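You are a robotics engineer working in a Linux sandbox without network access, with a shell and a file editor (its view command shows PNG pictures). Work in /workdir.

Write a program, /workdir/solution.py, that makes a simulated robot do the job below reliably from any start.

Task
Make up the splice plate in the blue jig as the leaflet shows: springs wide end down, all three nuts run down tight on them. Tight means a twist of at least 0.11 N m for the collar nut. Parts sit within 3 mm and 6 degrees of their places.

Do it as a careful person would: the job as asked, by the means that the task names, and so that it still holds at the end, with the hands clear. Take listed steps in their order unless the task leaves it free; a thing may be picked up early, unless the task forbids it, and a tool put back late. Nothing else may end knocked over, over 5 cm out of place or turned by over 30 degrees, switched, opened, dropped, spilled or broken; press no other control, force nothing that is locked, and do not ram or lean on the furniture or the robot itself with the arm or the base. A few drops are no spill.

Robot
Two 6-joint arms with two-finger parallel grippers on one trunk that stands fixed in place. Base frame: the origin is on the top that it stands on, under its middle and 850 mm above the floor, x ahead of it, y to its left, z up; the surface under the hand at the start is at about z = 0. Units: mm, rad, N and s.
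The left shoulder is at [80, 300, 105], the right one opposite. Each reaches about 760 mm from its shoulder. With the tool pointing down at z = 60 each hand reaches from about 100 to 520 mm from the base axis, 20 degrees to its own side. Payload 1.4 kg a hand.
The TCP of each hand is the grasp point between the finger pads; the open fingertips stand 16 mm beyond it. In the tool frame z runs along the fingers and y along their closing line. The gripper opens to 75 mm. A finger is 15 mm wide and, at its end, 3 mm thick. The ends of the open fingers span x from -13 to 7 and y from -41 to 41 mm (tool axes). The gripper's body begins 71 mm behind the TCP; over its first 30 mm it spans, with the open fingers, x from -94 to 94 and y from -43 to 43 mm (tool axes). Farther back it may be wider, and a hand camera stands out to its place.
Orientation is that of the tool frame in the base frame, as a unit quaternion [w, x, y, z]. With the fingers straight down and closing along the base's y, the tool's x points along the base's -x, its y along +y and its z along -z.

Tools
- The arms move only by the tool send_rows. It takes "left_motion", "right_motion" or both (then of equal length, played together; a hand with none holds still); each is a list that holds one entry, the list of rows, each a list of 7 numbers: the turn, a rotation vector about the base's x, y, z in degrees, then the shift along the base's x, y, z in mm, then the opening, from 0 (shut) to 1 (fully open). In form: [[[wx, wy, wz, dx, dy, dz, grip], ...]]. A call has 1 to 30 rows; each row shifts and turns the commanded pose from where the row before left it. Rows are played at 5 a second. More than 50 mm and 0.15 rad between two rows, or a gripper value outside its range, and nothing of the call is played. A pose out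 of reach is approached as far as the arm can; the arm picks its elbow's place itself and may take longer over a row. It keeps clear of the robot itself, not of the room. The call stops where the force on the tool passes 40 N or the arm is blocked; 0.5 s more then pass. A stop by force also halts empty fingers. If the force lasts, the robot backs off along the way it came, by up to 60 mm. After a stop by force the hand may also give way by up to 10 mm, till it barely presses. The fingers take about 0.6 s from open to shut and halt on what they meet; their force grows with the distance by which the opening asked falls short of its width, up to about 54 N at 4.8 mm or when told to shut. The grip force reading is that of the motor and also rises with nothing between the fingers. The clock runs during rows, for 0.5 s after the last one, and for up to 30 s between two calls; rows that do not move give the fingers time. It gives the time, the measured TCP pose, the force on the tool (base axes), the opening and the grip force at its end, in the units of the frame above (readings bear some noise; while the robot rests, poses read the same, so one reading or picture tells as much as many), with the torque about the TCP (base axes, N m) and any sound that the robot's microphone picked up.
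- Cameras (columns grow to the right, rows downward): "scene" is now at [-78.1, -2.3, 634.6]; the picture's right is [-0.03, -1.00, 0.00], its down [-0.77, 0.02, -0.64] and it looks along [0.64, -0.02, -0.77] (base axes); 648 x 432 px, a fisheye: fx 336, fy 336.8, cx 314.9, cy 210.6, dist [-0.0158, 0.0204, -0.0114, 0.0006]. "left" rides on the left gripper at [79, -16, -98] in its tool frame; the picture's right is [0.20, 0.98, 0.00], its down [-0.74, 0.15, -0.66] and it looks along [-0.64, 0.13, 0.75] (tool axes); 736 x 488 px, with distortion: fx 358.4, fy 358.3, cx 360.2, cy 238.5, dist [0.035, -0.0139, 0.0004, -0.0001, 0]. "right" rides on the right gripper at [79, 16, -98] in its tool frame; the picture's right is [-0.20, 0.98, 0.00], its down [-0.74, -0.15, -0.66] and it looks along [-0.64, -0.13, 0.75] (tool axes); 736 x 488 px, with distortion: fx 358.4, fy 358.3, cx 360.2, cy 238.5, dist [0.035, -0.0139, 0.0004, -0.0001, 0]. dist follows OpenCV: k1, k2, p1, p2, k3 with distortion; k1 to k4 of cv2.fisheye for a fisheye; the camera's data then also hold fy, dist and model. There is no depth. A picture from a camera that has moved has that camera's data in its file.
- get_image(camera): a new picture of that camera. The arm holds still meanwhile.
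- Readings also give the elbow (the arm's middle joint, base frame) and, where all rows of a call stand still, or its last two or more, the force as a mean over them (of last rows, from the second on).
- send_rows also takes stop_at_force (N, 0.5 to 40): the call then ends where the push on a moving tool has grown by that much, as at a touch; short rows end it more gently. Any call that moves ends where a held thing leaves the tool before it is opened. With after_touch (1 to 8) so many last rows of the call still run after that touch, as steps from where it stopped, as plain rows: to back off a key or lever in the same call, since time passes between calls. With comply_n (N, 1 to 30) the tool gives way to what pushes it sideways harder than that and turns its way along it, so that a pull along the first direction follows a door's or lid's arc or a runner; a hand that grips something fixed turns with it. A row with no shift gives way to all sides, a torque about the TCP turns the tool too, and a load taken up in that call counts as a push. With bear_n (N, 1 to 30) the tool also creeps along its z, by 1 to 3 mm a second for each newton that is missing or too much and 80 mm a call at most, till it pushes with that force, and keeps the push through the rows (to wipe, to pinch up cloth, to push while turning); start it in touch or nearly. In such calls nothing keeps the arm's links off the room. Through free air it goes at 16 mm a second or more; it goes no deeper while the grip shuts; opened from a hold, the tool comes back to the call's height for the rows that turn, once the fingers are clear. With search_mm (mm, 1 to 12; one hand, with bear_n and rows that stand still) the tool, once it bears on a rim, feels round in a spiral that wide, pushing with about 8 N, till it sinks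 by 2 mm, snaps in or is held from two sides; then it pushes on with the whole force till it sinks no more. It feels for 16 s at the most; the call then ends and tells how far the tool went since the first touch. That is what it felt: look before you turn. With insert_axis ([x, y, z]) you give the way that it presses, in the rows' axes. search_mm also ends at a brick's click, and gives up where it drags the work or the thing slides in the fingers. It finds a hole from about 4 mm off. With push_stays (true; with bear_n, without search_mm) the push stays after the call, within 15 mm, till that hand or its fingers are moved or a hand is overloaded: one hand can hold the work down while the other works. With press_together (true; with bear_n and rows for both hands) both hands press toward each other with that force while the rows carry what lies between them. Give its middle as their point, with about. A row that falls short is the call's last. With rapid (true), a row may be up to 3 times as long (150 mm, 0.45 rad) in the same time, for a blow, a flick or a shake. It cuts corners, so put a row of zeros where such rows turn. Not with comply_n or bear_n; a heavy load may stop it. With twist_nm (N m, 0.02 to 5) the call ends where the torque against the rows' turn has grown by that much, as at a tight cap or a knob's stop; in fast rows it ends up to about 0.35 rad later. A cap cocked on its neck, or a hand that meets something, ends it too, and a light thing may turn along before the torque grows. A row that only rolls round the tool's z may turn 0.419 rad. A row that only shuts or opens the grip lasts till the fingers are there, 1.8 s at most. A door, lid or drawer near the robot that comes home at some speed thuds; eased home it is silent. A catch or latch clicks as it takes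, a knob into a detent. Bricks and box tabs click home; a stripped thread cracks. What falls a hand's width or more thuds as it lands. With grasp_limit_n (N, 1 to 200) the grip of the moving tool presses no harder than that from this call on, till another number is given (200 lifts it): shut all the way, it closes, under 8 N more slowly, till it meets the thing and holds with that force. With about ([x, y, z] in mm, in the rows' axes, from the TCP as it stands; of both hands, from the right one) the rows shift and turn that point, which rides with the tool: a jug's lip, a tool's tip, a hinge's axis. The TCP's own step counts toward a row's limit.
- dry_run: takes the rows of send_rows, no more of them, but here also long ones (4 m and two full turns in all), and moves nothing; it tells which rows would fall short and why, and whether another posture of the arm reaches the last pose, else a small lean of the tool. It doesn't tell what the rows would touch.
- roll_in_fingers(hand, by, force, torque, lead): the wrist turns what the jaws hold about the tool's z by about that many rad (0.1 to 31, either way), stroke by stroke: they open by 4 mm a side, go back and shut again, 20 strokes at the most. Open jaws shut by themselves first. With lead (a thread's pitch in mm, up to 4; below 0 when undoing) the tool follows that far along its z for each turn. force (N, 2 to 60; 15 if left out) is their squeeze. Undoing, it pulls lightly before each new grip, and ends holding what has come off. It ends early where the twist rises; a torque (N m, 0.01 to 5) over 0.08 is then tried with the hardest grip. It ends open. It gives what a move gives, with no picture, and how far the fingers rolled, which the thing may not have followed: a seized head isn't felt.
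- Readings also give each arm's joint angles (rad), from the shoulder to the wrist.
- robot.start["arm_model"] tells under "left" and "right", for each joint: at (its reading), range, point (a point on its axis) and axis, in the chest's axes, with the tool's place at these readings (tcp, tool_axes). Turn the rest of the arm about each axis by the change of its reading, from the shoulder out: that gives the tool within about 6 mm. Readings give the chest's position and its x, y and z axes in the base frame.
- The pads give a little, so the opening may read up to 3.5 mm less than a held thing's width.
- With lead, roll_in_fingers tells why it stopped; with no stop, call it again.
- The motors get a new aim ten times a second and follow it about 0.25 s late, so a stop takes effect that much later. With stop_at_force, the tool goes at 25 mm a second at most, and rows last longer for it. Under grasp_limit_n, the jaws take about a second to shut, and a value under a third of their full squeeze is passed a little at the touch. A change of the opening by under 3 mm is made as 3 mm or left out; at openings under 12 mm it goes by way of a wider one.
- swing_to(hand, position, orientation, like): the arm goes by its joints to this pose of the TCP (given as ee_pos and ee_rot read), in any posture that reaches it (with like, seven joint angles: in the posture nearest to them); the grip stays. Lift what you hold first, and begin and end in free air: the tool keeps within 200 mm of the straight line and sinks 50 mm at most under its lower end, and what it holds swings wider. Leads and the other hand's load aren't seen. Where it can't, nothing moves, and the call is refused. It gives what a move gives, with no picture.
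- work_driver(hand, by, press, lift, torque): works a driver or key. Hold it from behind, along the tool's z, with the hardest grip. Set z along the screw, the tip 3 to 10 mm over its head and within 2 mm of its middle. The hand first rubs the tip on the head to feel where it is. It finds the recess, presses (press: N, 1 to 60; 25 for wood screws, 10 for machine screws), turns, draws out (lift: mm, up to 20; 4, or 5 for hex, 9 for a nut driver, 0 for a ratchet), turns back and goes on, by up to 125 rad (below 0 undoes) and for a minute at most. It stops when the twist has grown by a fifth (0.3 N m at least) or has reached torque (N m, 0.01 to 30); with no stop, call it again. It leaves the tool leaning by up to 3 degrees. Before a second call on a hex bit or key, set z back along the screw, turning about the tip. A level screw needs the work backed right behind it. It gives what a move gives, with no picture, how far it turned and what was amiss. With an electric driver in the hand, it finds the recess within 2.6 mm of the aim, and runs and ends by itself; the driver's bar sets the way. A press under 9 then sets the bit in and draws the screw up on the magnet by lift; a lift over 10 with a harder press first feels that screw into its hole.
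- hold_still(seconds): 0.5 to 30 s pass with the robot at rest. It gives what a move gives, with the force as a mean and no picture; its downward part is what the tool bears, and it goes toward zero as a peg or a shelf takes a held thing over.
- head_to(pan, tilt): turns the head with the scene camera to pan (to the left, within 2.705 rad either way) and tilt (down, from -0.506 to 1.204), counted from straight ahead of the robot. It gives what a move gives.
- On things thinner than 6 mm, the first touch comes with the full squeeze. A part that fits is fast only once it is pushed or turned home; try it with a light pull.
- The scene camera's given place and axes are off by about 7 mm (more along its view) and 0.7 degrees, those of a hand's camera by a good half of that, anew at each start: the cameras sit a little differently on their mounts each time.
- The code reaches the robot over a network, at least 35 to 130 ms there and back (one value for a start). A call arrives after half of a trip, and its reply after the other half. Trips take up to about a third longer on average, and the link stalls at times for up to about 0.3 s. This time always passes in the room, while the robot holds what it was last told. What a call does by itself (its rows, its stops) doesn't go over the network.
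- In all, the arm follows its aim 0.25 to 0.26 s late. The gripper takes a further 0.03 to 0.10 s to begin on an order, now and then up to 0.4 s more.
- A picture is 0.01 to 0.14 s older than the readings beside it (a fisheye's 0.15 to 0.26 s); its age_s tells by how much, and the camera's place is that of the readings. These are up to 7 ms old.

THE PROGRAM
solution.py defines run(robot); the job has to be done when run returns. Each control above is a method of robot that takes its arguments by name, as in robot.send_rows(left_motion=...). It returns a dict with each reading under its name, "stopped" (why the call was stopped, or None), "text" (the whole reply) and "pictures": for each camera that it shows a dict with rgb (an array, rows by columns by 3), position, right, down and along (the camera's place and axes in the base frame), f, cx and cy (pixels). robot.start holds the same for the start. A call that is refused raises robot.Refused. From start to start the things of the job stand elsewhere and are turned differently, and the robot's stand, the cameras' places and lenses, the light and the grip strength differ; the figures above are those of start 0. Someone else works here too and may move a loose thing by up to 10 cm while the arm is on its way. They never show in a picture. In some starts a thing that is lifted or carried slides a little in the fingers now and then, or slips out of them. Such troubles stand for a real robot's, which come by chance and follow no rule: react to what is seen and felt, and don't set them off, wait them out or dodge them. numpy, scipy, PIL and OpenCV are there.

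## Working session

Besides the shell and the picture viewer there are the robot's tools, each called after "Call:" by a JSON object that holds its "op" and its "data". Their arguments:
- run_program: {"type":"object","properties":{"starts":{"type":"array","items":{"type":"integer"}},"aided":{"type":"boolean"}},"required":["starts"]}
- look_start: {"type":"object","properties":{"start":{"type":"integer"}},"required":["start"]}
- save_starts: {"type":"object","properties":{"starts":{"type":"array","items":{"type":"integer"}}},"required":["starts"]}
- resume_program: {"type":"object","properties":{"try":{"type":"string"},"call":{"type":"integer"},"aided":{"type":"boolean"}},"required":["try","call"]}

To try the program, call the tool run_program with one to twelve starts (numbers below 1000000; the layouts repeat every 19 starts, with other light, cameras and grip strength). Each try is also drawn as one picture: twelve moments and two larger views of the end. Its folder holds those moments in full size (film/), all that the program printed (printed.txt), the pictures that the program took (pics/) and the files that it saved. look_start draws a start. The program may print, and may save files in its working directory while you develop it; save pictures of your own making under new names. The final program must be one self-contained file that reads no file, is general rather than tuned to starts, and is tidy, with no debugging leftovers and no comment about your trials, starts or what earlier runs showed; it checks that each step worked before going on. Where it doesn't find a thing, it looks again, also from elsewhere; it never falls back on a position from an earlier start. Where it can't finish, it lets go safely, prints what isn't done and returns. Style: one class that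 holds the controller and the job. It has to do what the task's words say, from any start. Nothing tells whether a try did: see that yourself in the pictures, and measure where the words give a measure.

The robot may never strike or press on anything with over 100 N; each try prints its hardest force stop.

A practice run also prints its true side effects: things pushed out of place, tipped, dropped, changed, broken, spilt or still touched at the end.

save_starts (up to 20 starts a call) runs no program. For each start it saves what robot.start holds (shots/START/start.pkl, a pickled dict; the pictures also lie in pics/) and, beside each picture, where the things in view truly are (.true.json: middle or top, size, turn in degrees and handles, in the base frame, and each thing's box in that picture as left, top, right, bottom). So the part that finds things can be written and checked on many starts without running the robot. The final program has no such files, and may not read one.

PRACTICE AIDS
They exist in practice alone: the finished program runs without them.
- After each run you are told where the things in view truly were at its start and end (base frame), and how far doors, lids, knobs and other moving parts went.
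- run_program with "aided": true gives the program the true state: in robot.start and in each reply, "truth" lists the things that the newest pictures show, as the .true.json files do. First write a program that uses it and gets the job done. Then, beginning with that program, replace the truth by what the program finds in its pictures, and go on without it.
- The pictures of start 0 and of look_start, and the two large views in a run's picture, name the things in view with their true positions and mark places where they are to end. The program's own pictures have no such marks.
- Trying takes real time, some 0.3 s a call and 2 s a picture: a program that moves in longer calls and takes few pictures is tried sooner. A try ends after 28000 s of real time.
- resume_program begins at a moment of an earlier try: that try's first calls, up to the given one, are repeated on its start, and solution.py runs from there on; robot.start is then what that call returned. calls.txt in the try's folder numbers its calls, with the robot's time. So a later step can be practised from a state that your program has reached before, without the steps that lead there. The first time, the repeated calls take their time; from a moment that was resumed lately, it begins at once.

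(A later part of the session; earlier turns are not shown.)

```bash
cd /workdir; cat src/50_job.py src/55_motion.py src/60_plan.py
```

```text
# ------------------------------------------------------------------------------------------ job

class SpliceJob:
    """Drives both arms through the leaflet's steps, checking each with the hand cameras."""

    def __init__(self, robot):
        self.robot = robot
        self.reading = robot.start
        self.stand = np.eye(4)
        self.state = np.zeros(3 + 2 * len(ERROR_SIGMAS))
        self.covariance = np.diag(np.r_[12.0, 12.0, 2.0, ERROR_SIGMAS, ERROR_SIGMAS] ** 2)
        self.arms = []
        for index, side in enumerate(('left', 'right')):
            first = 3 + index * len(ERROR_SIGMAS)
            arm = SimpleNamespace(side=side, base=np.array(robot.start['arm_model'][side]['point'][0][:2]),
                                  errors=slice(first, first + len(ERROR_SIGMAS)), trim=np.eye(4), grip=1.0,
                                  calibrated=False, held=None, parked=False, last_view=pose_of(EZ * 999))
            arm.mount = inverse(self.read_pose(arm)) @ camera_pose(robot.start['pictures'][side])
            self.arms.append(arm)
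        self.loose, self.fitted, self.lost_at = [], [], None

    # ------------------------------------------------------------------ readings and calibration

    def read_pose(self, arm):
        w, x, y, z = self.reading[f'{arm.side}_ee_rot']
        return pose_of(self.reading[f'{arm.side}_ee_pos'], Rotation.from_quat([x, y, z, w]).as_matrix())

    def opening(self, arm):
        return self.reading[f'{arm.side}_width']

    def footing(self, state):
        """The robot's base frame within the jig's frame."""
        return pose_of((*state[:2], 0), spin(2, np.radians(state[2]))) @ self.stand

    def modelled(self, arm, joints, state):
        errors = state[arm.errors]
        true = tool_pose(arm.base, joints + joint_errors(joints, errors))
        return self.footing(state) @ true @ pose_of(errors[10:])

    def tool(self, arm):
        """Where the tool truly is."""
        return arm.trim @ self.modelled(arm, joints_for(arm.base, self.read_pose(arm)), self.state)

    def joints_at(self, arm, pose):
        """The joint readings at which the tool truly has this pose."""
        errors = self.state[arm.errors]
        true = joints_for(arm.base, inverse(arm.trim @ self.footing(self.state)) @ pose @ pose_of(-errors[10:]))
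        return true - joint_errors(true - joint_errors(true, errors), errors)

    def look(self, arm):
        """Takes a picture with the hand's camera and corrects the arm's model by what is fixed in it."""
        picture = self.robot.get_image(camera=arm.side)['pictures'][arm.side]
        arm.trim = np.eye(4)
        view = make_view(picture, arm.mount)
        self.mask_gripper(view, self.opening(arm))
        view.arm = arm
        self.register(view)
        arm.last_view = view.tool
        return view

    @staticmethod
    def mask_gripper(view, opening):
        """Marks what the gripper hides in a view whose pose is still that in the tool frame."""
        rail = [(x, y, z) for x in (10, -95) for y in (-opening / 2 - 26, opening / 2 + 26) for z in (-57, -68)]
        solids = [finger_corners(opening, side)[:, i:i + 2].reshape(-1, 3)
                  for side in (-1, 1) for i in range(len(FINGER_Z) - 1)]
        for corners in solids + [rail]:
            cv2.fillConvexPoly(view.clear, cv2.convexHull(project(view, corners).round().astype(np.int32)), 0)
        view.clear = cv2.erode(view.clear, np.ones((9, 9), np.uint8))

    def calibrate_mount(self, arm, pictures):
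        """Finds how the camera sits on the hand from pictures of the open fingers; tells whether it did."""
        edges = finger_edges(self.opening(arm))
        views = [make_view(picture, arm.mount) for picture in pictures]
        grain = cv2.GaussianBlur(np.mean([view.grain for view in views], 0), (0, 0), 1.2)
        right, down, along = arm.mount[:3, :3].T
        _, shift = max((best_shifts(views[0], edges, shift_grid(11, 0.5, (right, down)) + depth * along, grain)[0]
                        for depth in np.arange(-12, 12.1, 3)), key=lambda best: best[0])
        fingers = fit_pose(views, lambda view, pose: placed(pose, edges), pose_of(shift), np.eye(4),
                           spread(5, 5, 5, 0.3, 0.3, 0.3), (4, 3, 2, 2, 2))
        if max(support(view, placed(fingers, edges))[0] for view in views) < 0.4:
            return False
        arm.mount = inverse(fingers) @ arm.mount
        return True

    def register(self, view):
        """Sets the view's pose by the jig and the board in it: one Kalman update of the arm's model."""
        arm = view.arm
        joints = joints_for(arm.base, self.read_pose(arm))
        expected = self.modelled(arm, joints, self.state)
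        slopes = np.zeros((6, len(self.state)))
        for index in [0, 1, 2, *range(arm.errors.start, arm.errors.stop)]:
            changed = self.modelled(arm, joints, self.state + 0.01 * np.eye(len(self.state))[index])
            slopes[:, index] = step_between(expected, changed) / 0.01
        doubt = slopes @ self.covariance @ slopes.T + np.diag(np.square([1.0, 1.0, 1.0, 0.3, 0.3, 0.3]))
        stiffness = np.linalg.inv(doubt)
        view.pose = expected @ arm.mount
        eye, solid = view.pose[:3, 3], self.screen(arm, expected)
        board = unhidden(board_edges(), eye, solid, 300)
        border, fine = unhidden(blue_edges(eye), eye, solid, 60), unhidden(jig_edges(), eye, solid, 60)
        blue, green = blueness(view), greenness(view)
        widest = np.clip(4 * np.sqrt(np.trace(doubt[:3, :3])), 20, 60)
        tool = expected
        for reach in [*np.geomspace(widest, 5, 2 + int(widest / 10)), 3, 2, 2]:
            sets = (((border, blue), (board, green)) if reach > 4 else ((fine, None), (board, None)))
            found = [find_edges(view, edges, reach, shade) for edges, shade in sets]
            found = [(points, distance, -gradient) for points, distance, gradient in found]
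            step, information = solve_step(found, tool[:3, 3], stiffness, step_between(expected, tool), reach / 2.5)
            tool = nudged(tool, step)
            view.pose = tool @ arm.mount
        view.anchored = support(view, fine)[0] > 0.4
        if arm.calibrated or view.anchored:
            gain = self.covariance @ slopes.T
            self.state = self.state + gain @ stiffness @ step_between(expected, tool)
            self.covariance -= gain @ information @ np.linalg.inv(np.eye(6) + doubt @ information) @ gain.T
            arm.trim = tool @ inverse(self.modelled(arm, joints, self.state))
        view.tool = self.tool(arm)
        view.pose = view.tool @ arm.mount
        view.opening = self.opening(arm)

    def screen(self, arm, tool, but=None):
        """The solid of all that is known to hide things from a hand's camera."""
        things = [(thing.kind, thing.pose) for thing in self.fitted if thing is not but]
        if arm.held and arm.held is not but:
            things.append((arm.held.kind, tool @ arm.held.pose))

        def solid(points):
            return np.min([jig_solid(points), leaflet_solid(points) - 4]
                          + [kind.solid(apply(inverse(pose), points)) - 1 for kind, pose in things], 0)
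        return solid

    # ------------------------------------------------------------------------------------ motion

    def play(self, arm, steps, **options):
        """Plays steps of the tool in the base frame; tells whether they all ran before a twist ended them."""
        rows = [[*map(float, step[3:]), *map(float, step[:3]), float(arm.grip)] for step in steps]
        for first in range(0, len(rows), 30):
            self.reading = self.robot.send_rows(**{f'{arm.side}_motion': [rows[first:first + 30]]}, **options)
            stopped = self.reading['stopped']
            if arm.held and (self.opening(arm) < arm.held.width - 6 or 'left the tool' in (stopped or '')):
                name, arm.held, self.lost_at = arm.held.kind.name, None, self.tool(arm)[:3, 3]
                raise RuntimeError(f'the {name} slipped out of the fingers')
            if stopped and 'twist_nm' in options and ('twist' in stopped or 'torque' in stopped):
                return False
            if stopped:
                raise RuntimeError(f'the {arm.side} arm was stopped: {stopped}')
        return True

    def step_to(self, arm, pose):
        return step_between(self.read_pose(arm), tool_pose(arm.base, self.joints_at(arm, pose)))

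    def glide(self, arm, pose, pace=20.0, rest=0):
        """Moves the tool straight to a pose, by pace mm a row."""
        step = self.step_to(arm, pose)
        count = int(max(np.linalg.norm(step[:3]) / pace, np.linalg.norm(step[3:]) / min(pace / 2, 8))) + 1
        self.play(arm, [step / count] * count + [STILL] * rest)

    def settle(self, arm, pose, within=0.7, tries=5):
        """Works off what friction and sag leave between the tool and a pose."""
        for _ in range(tries):
            step = self.step_to(arm, pose)
            miss = max(np.linalg.norm(step[:3] * [1, 1, 0.6]), 1.5 * np.linalg.norm(step[3:]))
            if miss < within:
                break
            if miss > 8:
                self.glide(arm, pose, 8, rest=1)
            else:
                self.play(arm, [step * max(0.55, 1 - 1 / miss), STILL])

    def sweep(self, arm, *poses):
        """Moves through poses with all joints turning evenly."""
        joints, path = joints_for(arm.base, self.read_pose(arm)), []
        for pose in poses:
            goal = self.joints_at(arm, pose)
            path += [tool_pose(arm.base, joints + share * (goal - joints)) for share in np.linspace(0, 1, 61)]
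            joints = goal
        steps, last = [], path[0]
        for pose in path:
            step = step_between(last, pose)
            if np.linalg.norm(step[:3]) > 25 or np.linalg.norm(step[3:]) > 4.5 or pose is path[-1]:
                steps.append(step)
                last = pose
        self.play(arm, steps + [STILL])

    def set_opening(self, arm, width, **options):
        arm.grip = np.clip(width / FULL_OPENING, 0, 1)
        self.play(arm, [STILL] * 3, **options)

    def push(self, arm, way):
        """The force with which the tool presses along a way."""
        return -way @ self.footing(self.state)[:3, :3] @ self.reading[f'{arm.side}_wrist_force']

    def advance(self, arm, goal, way=-EZ, gate=None, free=0.0, press=False):
        """Feels the tool along a way to a pose, and tells how many mm short of it it was stopped.

        The line is held until the gate, that many mm before the goal; from there the parts guide it.
        The strides are longer while more than free mm are left. The push is let off unless it is to press.
        """
        lag, waits, least, heading = 0.0, 0, np.inf, np.r_[way @ self.footing(self.state)[:3, :3], 0, 0, 0]
        left = (goal[:3, 3] - self.tool(arm)[:3, 3]) @ way
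        while left > 0.6:
            aside = 0.55 * self.step_to(arm, shifted(goal, -left * way))
            ahead = max(min(STRIDE, 0.85 * left), min(8.0, 0.7 * (left - free)) if free else 0)
            if gate is not None and left - ahead < gate:
                if left > gate - 0.7 and np.linalg.norm(aside[:3]) > 0.35 and waits < 4:
                    ahead, waits = max(0.0, left - gate - 0.5), waits + 1
                elif left < gate - 3:
                    aside *= 0.3
            self.play(arm, [aside + ahead * heading])
            now = (goal[:3, 3] - self.tool(arm)[:3, 3]) @ way
            lag, left, least = max(0.0, lag + ahead - (left - now)), now, min(least + 0.5, self.push(arm, way))
            if lag > MOST_LAG or (self.push(arm, way) > least + TOUCH and lag > 1):
                if not press:
                    self.play(arm, [-0.8 * lag * heading])
                break
        return left

    def roll(self, arm, start, degrees, pace, sink=0.0, **options):
        """Turns the tool from a pose about the upright through its TCP; tells whether it got all the way."""
        path = [tool_pose(arm.base, self.joints_at(arm, nudged(start, share * np.r_[0, 0, -sink, 0, 0, degrees])))
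                for share in np.linspace(0, 1, 2 + int(abs(degrees) / pace))]
        return self.play(arm, [step_between(*pair) for pair in zip(path, path[1:])] + [STILL], **options)

    # ---------------------------------------------------------------------------------- planning

    def fixed_room(self, points):
        """How far points are from the leaflet, the jig, the wooden rests, the robot and the bench's clutter."""
        outskirts = np.maximum(-about_board(points), points[..., 2] - 105)
        robot = [tube(points - self.base_of(arm), 52, -99, 0, 170) for arm in self.arms]
        return np.min([leaflet_solid(points) - 7, jig_solid(points) - 0.5, rests_solid(points) - 1, outskirts, *robot])

    def parts_about(self, but):
        """Points on all the parts but one."""
        return np.vstack([EZ * -999] + [points_on(thing) for thing in without(self.loose + self.fitted, but)])

    def ground(self, points):
        """The solid of all that a part may lie on."""
        plates = [box(apply(inverse(thing.pose), points), 125, 24, -99, PLATE.height)
                  for thing in self.loose + self.fitted if thing.kind is PLATE]
        return np.min([board_solid(points), rests_solid(points), jig_solid(points), *plates], 0)

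    def room(self, poses, opening, load=None, but=None):
        """The room that a hand and its load have at these poses, and their height over the board or bench."""
        cloud = np.array([apply(pose, self.outline(opening, load)) for pose in poses])
        spare, parts = self.fixed_room(cloud), self.parts_about(but)
        for pose in poses:
            near = apply(inverse(pose), parts[np.linalg.norm(parts - pose[:3, 3], axis=1) < 190])
            spare = min(spare, hand_solid(near, opening).min(initial=99) - 1.5)
            if load:
                spare = min(spare, load.kind.solid(apply(inverse(load.pose), near)).min(initial=99))
        return spare, board_solid(cloud).min()

    def strain(self, arm, pose):
        """How awkward a pose is for the arm's joints; infinite beyond their limits."""
        joints = self.joints_at(arm, pose)
        slack = np.degrees(np.minimum(joints - JOINT_LOW, JOINT_HIGH - joints))
        if slack.min() < 0:
            return np.inf
        links = apply(self.footing(self.state), arm_points(arm.base, joints))
        if leaflet_solid(np.vstack([np.linspace(*links[:2], 6), links[2]])).min() < 48:
            return np.inf
        return np.clip(np.array([5, 5, 25, 4, 5, 12]) - slack, 0, None) @ [1, 1, 0.6, 1.5, 1, 0.5]

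    def eased(self, arm, pose):
        """The pose, leant outward about the fingertips as far as the wrist's pitch demands."""
        for _ in range(4):
            joints = self.joints_at(arm, pose)
            excess = np.degrees(joints[3] - JOINT_HIGH[3]) + 1
            if excess > 0:
                axis = self.footing(self.state)[:3, :3] @ spin(2, joints[0]) @ -EY
                pose = nudged(backed(pose, -FINGER_TIP), np.r_[0, 0, 0, excess * axis]) @ pose_of(-EZ * FINGER_TIP)
        return pose

    @staticmethod
    def outline(opening, load):
        """Points on a hand and on its load, in the tool frame."""
        return np.vstack([hand_points(round(opening))] + ([points_on(load)] if load else []))

    def free_way(self, arm, poses):
        """The least room on the way through these poses when the joints turn evenly."""
        joints = [self.joints_at(arm, pose) for pose in poses]
        way = [arm.trim @ self.modelled(arm, angles, self.state) for start, end in zip(joints, joints[1:])
               for angles in np.linspace(start, end, 3 + int(np.abs(end - start).max() / 0.05))[1:-1]]
        return min(self.room(way, max(self.opening(arm), arm.grip * FULL_OPENING), arm.held))

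    def lifted(self, arm, pose):
        """The pose raised till the hand and its load pass over all that stands on the board."""
        bottom = apply(pose, self.outline(self.opening(arm), arm.held))[:, 2].min()
        return self.eased(arm, shifted(pose, EZ * max(0.0, TRAVEL_HEIGHT - bottom)))

    def tucked(self, arm, pose):
        """A pose near the arm's own base, in the same direction and with the same roll."""
        joints = self.joints_at(arm, pose)
        return self.modelled(arm, np.r_[joints[0], TUCKED, joints[5]], self.state)

    def route(self, arm, goal):
        """Takes the hand to a pose in free air, round the leaflet if need be."""
        def ways_out(pose):
            high = self.lifted(arm, pose)
            back = shifted(high, EX * min(0.0, max(-130.0, 10 - high[0, 3])))
            return [[], [high], [high, back], [high, back, self.tucked(arm, back)], [high, self.tucked(arm, high)]]

        if gap(self.tool(arm), goal) > 80:
            arm.trim = np.eye(4)
        start, goal, best = self.tool(arm), self.eased(arm, goal), (-np.inf, None)
        needed = min(self.room([start, goal], self.opening(arm), arm.held))
        needed = min(12.0, needed - 0.2 * abs(needed))
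        for way in sorted((out + back[::-1] for out, back in product(ways_out(start), ways_out(goal))), key=len):
            if best[0] < needed and all(self.strain(arm, pose) < np.inf for pose in way):
                best = max(best, (self.free_way(arm, [start, *way, goal]), way), key=lambda found: found[0])
        if best[0] < min(0.0, needed) - 3:
            raise RuntimeError(f'there is no free way for the {arm.side} arm')
        self.sweep(arm, *best[1], goal)

    def park(self, arm):
        if not arm.parked:
            self.route(arm, self.modelled(arm, np.r_[np.sign(arm.base[1]) * 0.7, TUCKED, 0], self.state))
            arm.parked = True

    def travel(self, arm, goal):
        """Takes the hand to a pose in free air, with the other one out of its way."""
        self.park(*without(self.arms, arm))
        arm.parked = False
        self.route(arm, goal)

    def vantage(self, arm, point, distance, swing=0.0):
        """The cost and the pose of the best view of a point, turned by about swing from straight on."""
        aim = apply(arm.mount, distance * unit(np.array([0, -0.33, 1])))
        ahead = bearing(point - apply(self.footing(self.state), [*arm.base, 0]))
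        best = (np.inf, None)
        for cost, yaw, lean in sorted((abs(yaw - swing) / 10 + abs(lean) / 3, yaw, lean)
                                      for yaw in range(-90, 91, 15) for lean in range(-20, 51, 10)):
            if cost >= best[0]:
                break
            rotation = pointing(ahead + yaw, lean)
            pose = pose_of(point - rotation @ aim, rotation)
            cost += self.strain(arm, pose)
            sight = np.linspace(point, apply(pose, arm.mount[:3, 3]), 20)
            if cost < best[0] and leaflet_solid(sight).min() > 5:
                if apply(pose, hand_points(FULL_OPENING))[:, 2].min() > 75 and self.room([pose], FULL_OPENING)[0] > 12:
                    best = (cost, pose)
        return best

    # ------------------------------------------------------------------------------ getting ready

    def find_jig(self):
        """Draws both hands back and finds the jig with the head's camera."""
        for arm in self.arms:
            pose = self.read_pose(arm)
            joints = joints_for(arm.base, pose)
            self.glide(arm, shifted(pose, EX * min(0.0, 240 - pose[0, 3])), 30)
            self.sweep(arm, tool_pose(arm.base, np.r_[np.sign(arm.base[1]) * 0.7, TUCKED, joints[5]]))
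            arm.parked = True
        best = (0.0, None)
        for pan in (0.2, 0.8, -0.5):
            self.reading = self.robot.head_to(pan=pan, tilt=0.9)
            self.reading = self.robot.hold_still(seconds=0.5)
            picture = self.robot.get_image(camera='scene')['pictures']['scene']
            best = max(best, jig_in(make_view(picture, camera_pose(picture))), key=lambda found: found[0])
            if best[0] > 0.45:
                break
        if best[0] < 0.15:
            raise RuntimeError('the jig was not found')
        self.stand = inverse(best[1])

    def calibrate(self, arm):
        """Learns how the camera sits on the hand and how far the joints' readings are off."""
        pictures, mounted, good = [self.robot.start['pictures'][arm.side]], False, 0
        near = np.clip(self.base_of(arm)[1], -80, 80)
        for y, distance, swing in ((near / 2, 270, 0), (near, 230, 55), (near, 230, -55), (0, 240, 0), (near, 300, 25)):
            _, pose = self.vantage(arm, np.array([0, y, JIG_TOP]), distance, swing)
            if pose is not None and good < 3:
                if not mounted:
                    pictures.append(self.robot.get_image(camera=arm.side)['pictures'][arm.side])
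                    mounted = self.calibrate_mount(arm, pictures)
                self.travel(arm, pose)
                good += self.look(arm).anchored
                arm.calibrated = mounted and good > 0

    # ------------------------------------------------------------------------------ finding parts

    def missing(self, least_match):
        """The kinds of which not all parts are known with this match."""
        known = [thing.kind for thing in self.loose if thing.match > least_match] + [thing.kind for thing in self.fitted]
        return [kind for kind in STEPS if sum(other is kind for other in known) < kind.count]

    def note(self, thing):
        """Keeps a thing that was seen, unless something that is better known has its place."""
        def clashes(other):
            distance = np.linalg.norm(middle(thing.kind, thing.pose) - middle(other.kind, other.pose))
            return other.kind is thing.kind is PLATE or (PLATE not in (thing.kind, other.kind) and distance < 21)

        if thing.match > FAINT and not any(map(clashes, self.fitted)):
            rivals = [other for other in self.loose if clashes(other)]
            if thing.match > best_of(rivals).match:
                thing.failures = max([other.failures for other in rivals], default=0)
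                self.loose = [other for other in self.loose if not clashes(other)] + [thing]

    def scan(self, view, thorough=False):
        """Notes the missing parts that a picture shows; if thorough, also those on the jig or the plate."""
        kinds = self.missing(SURE)
        if PLATE in kinds:
            for height in (BATTEN_TOP, BOARD_TOP):
                match, pose = plate_in(view, height)
                if match > 0.35:
                    self.note(self.refit(view, SimpleNamespace(kind=PLATE, pose=pose)))
        for spot in busy_spots(view):
            known = [points_on(thing) for thing in self.loose if thing.match > SURE and thing.kind is not PLATE]
            if not thorough:
                known += [jig_edges()[:, :3]] + [points_on(thing) for thing in self.loose if thing.kind is PLATE]
                known += [points_on(thing) for thing in self.fitted]
            if not any(covers(view, points, spot) for points in known):
                self.note(recognise(view, spot, without(kinds, PLATE), self.ground))

    def inspect_point(self, point, distance, swing=0.0):
        """A picture of a point from the hand that sees it best, or None."""
        views = [(*self.vantage(arm, point, distance, swing), arm) for arm in self.arms if arm.calibrated]
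        _, pose, arm = min(views, key=lambda view: view[0] + 3 * view[2].parked)
        if pose is None:
            return None
        arm.grip = 1.0
        self.travel(arm, pose)
        return self.look(arm)

    def search(self, least_match, swings=(0, 55, -55)):
        """Looks over the board, first where a part was lost, until all are known with this match."""
        points, near, self.lost_at = [np.array([*point, 20.0]) for point in SURVEY], self.lost_at, None
        if near is not None:
            near = np.array([*near[:2], 20.0])
            points = [near] + sorted(points, key=lambda point: np.linalg.norm(point - near))
        for swing, point in product(swings, points):
            view = self.missing(least_match) and self.inspect_point(point, 270, swing)
            if view:
                self.scan(view)
                if near is not None and self.missing(least_match):
                    self.scan(view, thorough=True)
```

```bash
cd /workdir; cat src/65_moves.py src/70_handle.py
```

```text
    # ---------------------------------------------------------------------------- choosing a move

    def awkwardness(self, arm, pose, opening, thing):
        """The cost of having the hand at a pose by a thing; infinite where it cannot be there."""
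        cost = self.strain(arm, pose)
        if cost == np.inf:
            return cost
        spare, ground = self.room([pose], opening, but=thing)
        return cost + 1.5 * max(0.0, 7 - spare) if min(spare, ground) > 0 else np.inf

    def grips(self, thing):
        """The grips that the arms can take on a loose thing, the easiest first."""
        kind, up, found = thing.kind, thing.pose[2, :3], []
        level_line = bearing(up) if 8 < lean_of(thing.pose) < 172 else 0.0
        for way in kind.holds:
            down, depth = -EZ, way.depth
            if lean_of(thing.pose) > 60:
                down, depth = -up, min(depth, apply(thing.pose, EZ * way.level)[2] - lowest(kind, thing.pose) - 0.6)
            for yaw, lean in product(np.arange(0, 360, way.step) + level_line * (way.step < 20), range(-175, 181, 5)):
                rotation = pointing(yaw, lean)
                (_, across, along), (x, _, z) = up @ rotation, down @ rotation
                if along < -0.6 and abs(across) < 0.33 and way.leans[0] <= abs(lean) <= way.leans[1]:
                    bite = min(way.bite, (depth - max(FINGER_NEAR * x, FINGER_FAR[-1] * x)) / z)
                    pose = pose_of(EZ * way.level - rotation[:, 2] * (FINGER_TIP - bite), rotation)
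                    cost = way.cost + np.degrees(np.arccos(min(-along, 1))) / 5 + 25 * abs(across)
                    cost += abs(lean) / (12 if kind is BOLT else 4) * (lean_of(thing.pose) < 60)
                    found += [SimpleNamespace(arm=arm, pose=pose, hold=way, yaw=yaw, lean=lean, opening=way.width + spare, taking=None,
                                              cost=cost + extra + self.detour(arm, thing.pose @ pose))
                              for arm in self.arms if arm.calibrated for spare, extra in ((19, 0), (11, 4))]
        return sorted(found, key=lambda grip: grip.cost)

    def detour(self, arm, pose):
        """The cost of turning a hand that is already near to this pose; the most for one that is not."""
        step = step_between(arm.last_view, pose)
        return 6.0 if np.linalg.norm(step[:3]) > 90 else min(6.0, np.linalg.norm(step[3:]) / 4)

    def best_move(self, thing, grips, goals_for):
        """Of the grips the one that is best both to take and to reach one of its goals with; or None."""
        best, onward = (np.inf, None), {}
        for grip in grips:
            if grip.cost >= best[0]:
                break
            if grip.taking is None:
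                pose = thing.pose @ grip.pose
                grip.taking = self.strain(grip.arm, backed(pose, 25)) / 2
                grip.taking += self.awkwardness(grip.arm, pose, grip.opening, thing) if grip.taking < np.inf else 0
            key = (grip.arm.side, id(grip.hold), grip.lean, round(grip.yaw) % thing.kind.repeat)
            if grip.cost + grip.taking < best[0]:
                if key not in onward:
                    onward[key] = self.best_goal(grip.arm, thing, inverse(grip.pose), goals_for(grip), grip.hold.width + 11)[0]
                best = min(best, (grip.cost + grip.taking + onward[key], grip), key=lambda found: found[0])
        return best[1] and SimpleNamespace(grip=best[1], goals=goals_for(best[1]), direct=False)

    def best_goal(self, arm, thing, held, goals, opening):
        """Of the poses for a part that is held so, the cost of the best and that pose."""
        best = (np.inf, None)
        for cost, goal in goals:
            pose = goal @ inverse(held)
            if cost < best[0] and pose[2, 2] < -0.5:
                roll = self.joints_at(arm, pose)[5]
                cost += self.strain(arm, shifted(pose, EZ * 12)) / 2 + abs(roll + (1.6 if thing.kind is NUT else 0))
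                if cost < best[0]:
                    cost += self.awkwardness(arm, pose, opening, thing)
                best = min(best, (cost, goal), key=lambda found: found[0])
        return best

    @staticmethod
    def seats(kind, place):
        """The like poses of a part as it enters its place, each with its cost."""
        height = max(kind.seat, kind.mouth - 20) + 3
        return [(0.0, pose_of((0, place, height), turn(EZ, yaw + 90))) for yaw in range(0, 360, kind.repeat)]

    def relay_spots(self, thing, place):
        """Free points on the board at which the arm nearest to a place in the jig works at ease."""
        arm = self.nearest_arm(EY * place)
        base, parts, spots = self.base_of(arm), self.parts_about(thing), []
        for x, y in product((-66, -20, 30, 190), range(-390, 391, 30)):
            spot = np.array([x, y, BOARD_TOP])
            spare = min(self.fixed_room(spot + shift_grid(20, 10) + [0, 0, 9]),
                        np.linalg.norm(parts[:, :2] - spot[:2], axis=1).min() - 30)
            if spare > 6 and np.linalg.norm(spot - base) > 170:
                strain = self.strain(arm, pose_of(spot + [0, 0, 22], pointing(bearing(spot - base))))
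                spots.append((strain + max(0.0, 25 - spare) / 2 + np.linalg.norm(spot - thing.pose[:3, 3]) / 60, spot))
        return sorted((spot for spot in spots if spot[0] < np.inf), key=lambda spot: spot[0])

    def nearest_arm(self, point):
        return min((arm for arm in self.arms if arm.calibrated), key=lambda arm: np.linalg.norm(point - self.base_of(arm)))

    def base_of(self, arm):
        return apply(self.footing(self.state), [*arm.base, 0])

    def lay_goals(self, kind, grip, tilts, spots, headings):
        """Poses on the spots for a gripped part, tilted about the fingers' closing line toward the headings."""
        goals, base = [], self.base_of(grip.arm)
        for (cost, spot), tilt in product([spot for spot in spots if np.linalg.norm(spot[1] - base) < 440][:4], tilts):
            rotation = turn(EY, tilt) @ turn(EZ, -grip.yaw)
            drop = lowest(kind, pose_of((0, 0, 0), rotation))
            for heading in headings:
                pose = pose_of((0, 0, -drop), turn(EZ, heading + 180 * (tilt < 0)) @ rotation)
                goals.append((cost + abs(tilt) / 4, shifted(pose, spot - middle(kind, pose) * [1, 1, 0])))
        return sorted(goals, key=lambda goal: goal[0])

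    def stand_up(self, thing, grips, spots):
        """The best move that leaves a thing upright on one of the spots, or None."""
        kind = thing.kind
        return self.best_move(thing, grips, lambda grip: self.lay_goals(kind, grip, kind.rights_from, spots, range(0, 360, 30)))

    def turn_over(self, thing, grips, spots):
        """A move that leaves a thing on its side, where and how it can then be stood up; or None."""
        kind, now = thing.kind, thing.pose
        for spot, heading in product(spots[:12:2], range(0, 360, 45)):
            move = self.best_move(thing, grips, lambda grip: self.lay_goals(kind, grip, (kind.side, -kind.side), [spot], [heading]))
            if move:
                thing.pose = move.goals[0][1]
                onward = self.stand_up(thing, self.grips(thing), spots)
                thing.pose = now
                if onward and onward.grip.taking < 12:
                    return move
        return None

    def plan(self, thing, place):
        """The next move for a loose thing: into the jig if it can, else to where it lies better; or None."""
        kind, grips, move = thing.kind, self.grips(thing), None
        if lean_of(thing.pose) < 8 or kind is WASHER:
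            arms = [self.nearest_arm(EY * place)] if kind is NUT else self.arms
            fit = [grip for grip in grips if abs(grip.lean) <= kind.most_lean and grip.hold.width == kind.holds[0].width
                   and any(grip.arm is arm for arm in arms)]
            move = self.best_move(thing, fit, lambda _: self.seats(kind, place))
        if move:
            move.direct = True
        elif kind is not PLATE:
            spots = self.relay_spots(thing, place)
            move = self.stand_up(thing, grips, spots) or (kind.side and self.turn_over(thing, grips, spots))
        return move

    # ----------------------------------------------------------------------------------- measuring

    @staticmethod
    def refit(view, thing):
        """A loose thing fitted anew, near to where and how it was last seen."""
        kind, upright = thing.kind, lean_of(thing.pose) < 8
        if kind is PLATE or not upright:
            poses = [nudged(thing.pose, np.r_[0, 0, 0, 0, 0, yaw]) for yaw in (-4, 0, 4)]
        else:
            poses = [pose_of(thing.pose[:3, 3], rotation) for rotation in kind.attitudes[0]]
        tilt = 0.7 if upright else 4
        return best_fit(view, kind, poses, shift_grid(13, 1), (3, 3, 2, tilt, tilt, 15))

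    def locate(self, view, thing, doubt=False):
        """Measures a loose thing in a close picture; in doubt, also how it may lie otherwise."""
        best = self.refit(view, thing)
        if thing.kind is not PLATE and (doubt or best.match < SURE) and best.match < 0.75:
            other = recognise(view, middle(thing.kind, thing.pose), [thing.kind], self.ground, 16)
            best = other if other.match > best.match + 0.02 else best
        if best.match < FAINT:
            self.loose, self.lost_at = without(self.loose, thing), thing.pose[:3, 3]
            self.scan(view)
            raise RuntimeError(f'the {thing.kind.name} is no longer where it was seen')
        thing.pose, thing.match = best.pose, best.match

    def check_load(self, view):
        """Measures how the held part lies in the fingers, in which it may have slid."""
        arm, tool = view.arm, view.tool
        kind, pose = arm.held.kind, tool @ arm.held.pose
        bare = SimpleNamespace(**{**vars(view), 'clear': np.ones_like(view.clear)})
        others = self.screen(arm, tool, arm.held)

        def screen(points):
            return np.minimum(finger_solid(apply(inverse(tool), points), view.opening) - 0.8, others(points))

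        across = tool[:3, 1]
        slide = unit(-EZ + across[2] * across)
        axes = np.array([np.cross(across, slide), across, slide]).T
        sigmas = (2, 0.5, 1.5, 0.7, 2.5, 4 if kind in (BOLT, SPRING) else 0.7)
        best = refined(bare, kind, pose, sigmas, screen, axes)
        if best.match < 0.5:
            starts = [nudged(pose, np.r_[depth * slide, pitch * across]) @ pose_of(rotation=turn(EZ, yaw))
                      for depth in np.arange(-6, 26 if kind is BOLT else 10, 3.0)
                      for pitch in ((-14, 0, 14) if kind is not PLATE else (-4, 0, 4))
                      for yaw in ((-30, -15, 0, 15, 30) if kind is BOLT else (0,))]
            other = best_fit(bare, kind, starts, shift_grid(7, 0.7, (axes[:, 0],)), sigmas, screen, axes)
            best = other if other.match > best.match + 0.04 else best
        arm.held.match = best.match
        if best.match > 0.25:
            arm.held.pose = inverse(tool) @ best.pose

    def stack(self, place):
        """The parts that are set in at a place, from the bolt up."""
        return [thing for thing in self.fitted if thing.place == place or thing.kind is PLATE]

    def check_bolt(self, view, place):
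        """Measures where the bolt at a place stands, by what shows of it above the other parts."""
        bolt, *above = self.stack(place)
        top = max([FRAME_TOP] + [thing.kind.seat + thing.kind.height for thing in above])
        others = self.screen(view.arm, view.tool, bolt)
        upright = pose_of((*bolt.pose[:2, 3], POCKET_FLOOR), turn(EZ, 90))
        fit = refined(view, BOLT, upright, (1.2, 1.2, 0.3, 0.3, 0.3, 2),
                      lambda points: np.minimum(others(points), points[..., 2] - top - 1))
        if fit.match > 0.3:
            bolt.pose = fit.pose

    def check_seat(self, view, kind, place):
        """The part of this kind that a picture shows at its seat, or about there."""
        rotations = SPRING.attitudes[0] if kind is SPRING else [turn(EZ, 90)]
        poses = [pose_of((0, place, kind.seat + 0.5), rotation) for rotation in rotations]
        sigmas = (2, 2, 2 if kind is PLATE else 0.7, 1.5, 1.5, 15 if kind is SPRING else 2)
        return best_fit(view, kind, poses, shift_grid(5, 0.7), sigmas, self.screen(view.arm, view.tool))

    # ------------------------------------------------------------------------------------ handling

    def approach(self, thing, place):
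        """Brings a hand over a loose thing and measures it; returns the move that is planned for it."""
        for visit in range(4):
            move = self.plan(thing, place)
            if move:
                arm, above = move.grip.arm, backed(thing.pose @ move.grip.pose, APPROACH)
                step = step_between(self.tool(arm), self.eased(arm, above))
                arm.grip = min(1.0, move.grip.opening / FULL_OPENING)
                if visit and np.linalg.norm(step[:3]) < 20 and np.linalg.norm(step[3:]) < 12:
                    return move
                self.travel(arm, above)
                view = self.look(arm)
            else:
                view = visit < 2 and self.inspect_point(middle(thing.kind, thing.pose), 210, 50 * visit)
            if not view:
                break
            self.locate(view, thing, doubt=visit == 0)
        raise RuntimeError(f'the {thing.kind.name} cannot be gripped where it lies')

    def take(self, thing, grip):
        """Picks up a loose thing that the hand is over."""
        arm, kind, before = grip.arm, thing.kind, thing.pose
        self.glide(arm, backed(before @ grip.pose, kind.height - grip.hold.level + grip.hold.bite + 6), 8, rest=1)
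        self.locate(self.look(arm), thing)
        goal = pose_of(middle(kind, thing.pose) - middle(kind, before)) @ before @ grip.pose
        flat = grip.hold.bite < 3
        if self.advance(arm, backed(goal, -3.5 * flat), goal[:3, 2], free=4 + 3.5 * flat) > 8:
            raise RuntimeError(f'the fingers met something on their way to the {kind.name}')
        held = inverse(self.tool(arm)) @ thing.pose
        held[1, 3] -= apply(held, EZ * grip.hold.level)[1]
        self.set_opening(arm, 0, grasp_limit_n=kind.squeeze)
        if abs(self.opening(arm) - grip.hold.width) > 3.5:
            raise RuntimeError(f'the fingers closed badly on the {kind.name}')
        arm.held = SimpleNamespace(kind=kind, pose=held, width=self.opening(arm), home=thing.pose, failures=thing.failures)
        self.loose = without(self.loose, thing)
        self.glide(arm, shifted(self.tool(arm), EZ * 30), 6)

    def withdraw(self, arm, wider=14.0):
        """Opens the fingers and draws the hand back along them."""
        self.set_opening(arm, self.opening(arm) + wider)
        self.glide(arm, backed(self.tool(arm), 25), 6)
        self.glide(arm, self.eased(arm, backed(self.tool(arm), APPROACH - 25)), 10, rest=1)

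    def let_go(self, arm):
        """Leaves the held thing where it is, among the loose ones, and returns it."""
        thing, arm.held = arm.held, None
        thing.pose, thing.match = self.tool(arm) @ thing.pose, 1.0
        self.loose.append(thing)
        self.withdraw(arm)
        return thing

    def lay_down(self, arm, goals):
        """Sets the held part down at the best of these poses."""
        self.check_load(self.look(arm))
        goal = self.best_goal(arm, arm.held, arm.held.pose, goals, self.opening(arm) + 12)[1]
        goal = arm.held.home if goal is None else goal
        self.travel(arm, shifted(goal, EZ * 40) @ inverse(arm.held.pose))
        self.check_load(self.look(arm))
        self.glide(arm, shifted(goal, EZ * 14) @ inverse(arm.held.pose), 8)
        self.advance(arm, shifted(goal, EZ * -12) @ inverse(arm.held.pose))
        self.let_go(arm)

    def set_in(self, arm, place):
        """Brings the held part down to its seat."""
        kind = arm.held.kind
        seat = self.best_goal(arm, arm.held, arm.held.pose, self.seats(kind, place), self.opening(arm) + 12)[1]
        if seat is None:
            raise RuntimeError(f'the {kind.name} lies awkwardly in the fingers')

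        def over(height, aside=(0, 0), on_bolt=True):
            point = apply(self.stack(place)[0].pose, EZ * BOLT.height)[:2] if on_bolt and kind not in (BOLT, PLATE) else (0, place)
            return pose_of((*np.add(point, aside), height), seat[:3, :3]) @ inverse(arm.held.pose)

        def height():
            return (self.tool(arm) @ arm.held.pose)[2, 3]

        self.travel(arm, over(kind.mouth + 32))
        view = self.look(arm)
        self.check_load(view)
        if kind not in (BOLT, PLATE):
            self.check_bolt(view, place)
        for aside in ((0, 0), (0, 0), (1.5, 0), (-1.5, 0), (0, 1.5), (0, -1.5)):
            self.advance(arm, over(kind.mouth + 7, aside), free=3)
            self.check_load(self.look(arm))
            self.advance(arm, over(kind.mouth - 6, aside), gate=7.5, press=kind is NUT)
            if kind.seat < height() < kind.mouth - 4:
                self.advance(arm, over(kind.sink, on_bolt=False), gate=99 if kind in (BOLT, PLATE) else None, free=10)
            if height() < kind.seat + (7 if kind is WASHER else 4.5):
                if kind is not NUT:
                    self.settle(arm, over(height() + 0.4, on_bolt=False), 0.6, 4)
                return
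            self.glide(arm, over(kind.mouth + 16), 6)
        raise RuntimeError(f'the {kind.name} does not go down to its seat')

    # ---------------------------------------------------------------------------- running nuts down

    def stroke_limits(self, arm, place):
        """The highest and the lowest yaw of the tool between which the arm can turn a nut at a place."""
        spot = np.array([0, place, BOLT_TOP + 15])
        yaws = bearing(spot - self.base_of(arm)) + np.arange(-140, 141, 2)
        runs = [list(run) for free, run in groupby(yaws, lambda yaw: self.strain(arm, pose_of(spot, pointing(yaw))) < np.inf) if free]
        longest = max(runs, key=len)
        return longest[-1] - 2, longest[0] + 2

    def check_nut(self, view, nut, place):
        """Measures a nut on its bolt."""
        poses = [pose_of((0, place, nut.pose[2, 3] + rise), rotation) for rotation in NUT.attitudes[0] for rise in (-1.5, 1.5)]
        fit = best_fit(view, NUT, poses, shift_grid(2.5, 0.7), (1, 1, 2, 0.7, 0.7, 15))
        if fit.match < FAINT:
            raise RuntimeError('the nut is no longer on its bolt')
        nut.pose = fit.pose

    def regrip(self, arm, nut, place, yaw, highest, squeeze):
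        """Opens the fingers, goes back from a yaw as far as the arm can, and grips the nut's flats; returns that yaw."""
        def over(heading):
            return pose_of(apply(nut.pose, EZ * NUT.holds[0].level) + EZ * (FINGER_TIP - NUT.holds[0].bite), pointing(heading))

        def on_flats(heading):
            return heading - wrapped(heading - bearing(nut.pose[:3, 0]), 60)

        self.set_opening(arm, 36)
        start = min(highest, on_flats(highest - 18))
        self.roll(arm, over(yaw), start - yaw, 16)
        self.check_nut(self.look(arm), nut, place)
        start = min(highest, on_flats(start))
        self.settle(arm, over(start), 1.0, 3)
        self.set_opening(arm, 0, grasp_limit_n=squeeze)
        return start

    def run_down(self, arm, place):
        """Screws the held nut down, stroke by stroke, until it resists a slow turn twice running."""
        highest, lowest_yaw = self.stroke_limits(arm, place)
        nut, arm.held, stalls = arm.held, None, 0
        nut.pose = self.tool(arm) @ nut.pose
        yaw = highest + wrapped(bearing(-self.tool(arm)[:3, 0]) - highest + 150) - 150
        for stroke in range(22):
            start = self.tool(arm)
            degrees = max(lowest_yaw - yaw, -60 if stalls else -360)
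            ran = self.roll(arm, start, degrees, 4 if stalls else 16, -degrees / 360 * THREAD_LEAD + (1.5 if 0 < stroke < 4 else 0),
                            twist_nm=TIGHT)
            turned = degrees + wrapped(bearing(-self.tool(arm)[:3, 0]) - bearing(-start[:3, 0]) - degrees - 150) + 150
            nut.pose = nudged(nut.pose, np.r_[0, 0, turned / 360 * THREAD_LEAD, 0, 0, turned])
            stalls = 0 if ran else stalls + 1
            if stalls >= 2 and nut.pose[2, 3] < NUT_DOWN + 4:
                self.withdraw(arm)
                return nut
            yaw = self.regrip(arm, nut, place, yaw + turned, highest, 40 if stalls else 15)
        raise RuntimeError('the nut does not run down')

    # ------------------------------------------------------------------------------------- the job

    def recover(self):
        """After trouble, puts back what a hand still holds and draws the hands up."""
        for arm in self.arms:
            if arm.held:
                self.glide(arm, self.lifted(arm, self.tool(arm)), 8)
                self.lay_down(arm, [])
            elif not arm.parked and self.tool(arm)[2, 3] < TRAVEL_HEIGHT + 10:
                self.withdraw(arm, 12 * (arm.grip == 0))

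    def attempt(self, kind, place):
        """Moves one part of a kind toward its place; tells whether it now sits there."""
        if self.lost_at is not None or not any(thing.kind is kind for thing in self.loose):
            self.search(FAINT)
        thing = min((thing for thing in self.loose if thing.kind is kind), default=None,
                    key=lambda thing: (thing.failures, thing.match < FAIR, -thing.pose[1, 3]))
        if thing is None:
            raise RuntimeError(f'no {kind.name} was found')
        thing.failures += 1
        move = self.approach(thing, place)
        arm = move.grip.arm
        self.take(thing, move.grip)
        if not move.direct:
            arm.held.failures -= 2
            self.lay_down(arm, move.goals)
            return False
        self.set_in(arm, place)
        if kind is NUT:
            self.lost_at = np.array([0, place, 0])
            thing, self.lost_at = self.run_down(arm, place), None
        else:
            thing = self.let_go(arm)
            seen = self.check_seat(self.look(arm), kind, place)
            if seen.match > 0.25:
                thing.pose = seen.pose
            self.loose = without(self.loose, thing)
        thing.place = place
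        self.fitted.append(thing)
        return True

    def fit(self, kind, place):
        """Gets one part to its place, in spite of troubles on the way."""
        trouble = None
        for _ in range(12):
            try:
                if trouble:
                    self.recover()
                trouble = None
                if self.attempt(kind, place):
                    return
            except (RuntimeError, self.robot.Refused) as error:
                trouble = error
                print(f'Trouble: {error}.')
        raise RuntimeError(f'the {kind.name} could not be fitted')

    def work(self):
        self.find_jig()
        for arm in self.arms:
            self.calibrate(arm)
        self.search(FAIR, swings=[0])
        for kind in STEPS:
            for place in POCKETS if kind.count > 1 else [0.0]:
                self.fit(kind, place)
        for arm in self.arms:
            self.park(arm)
```

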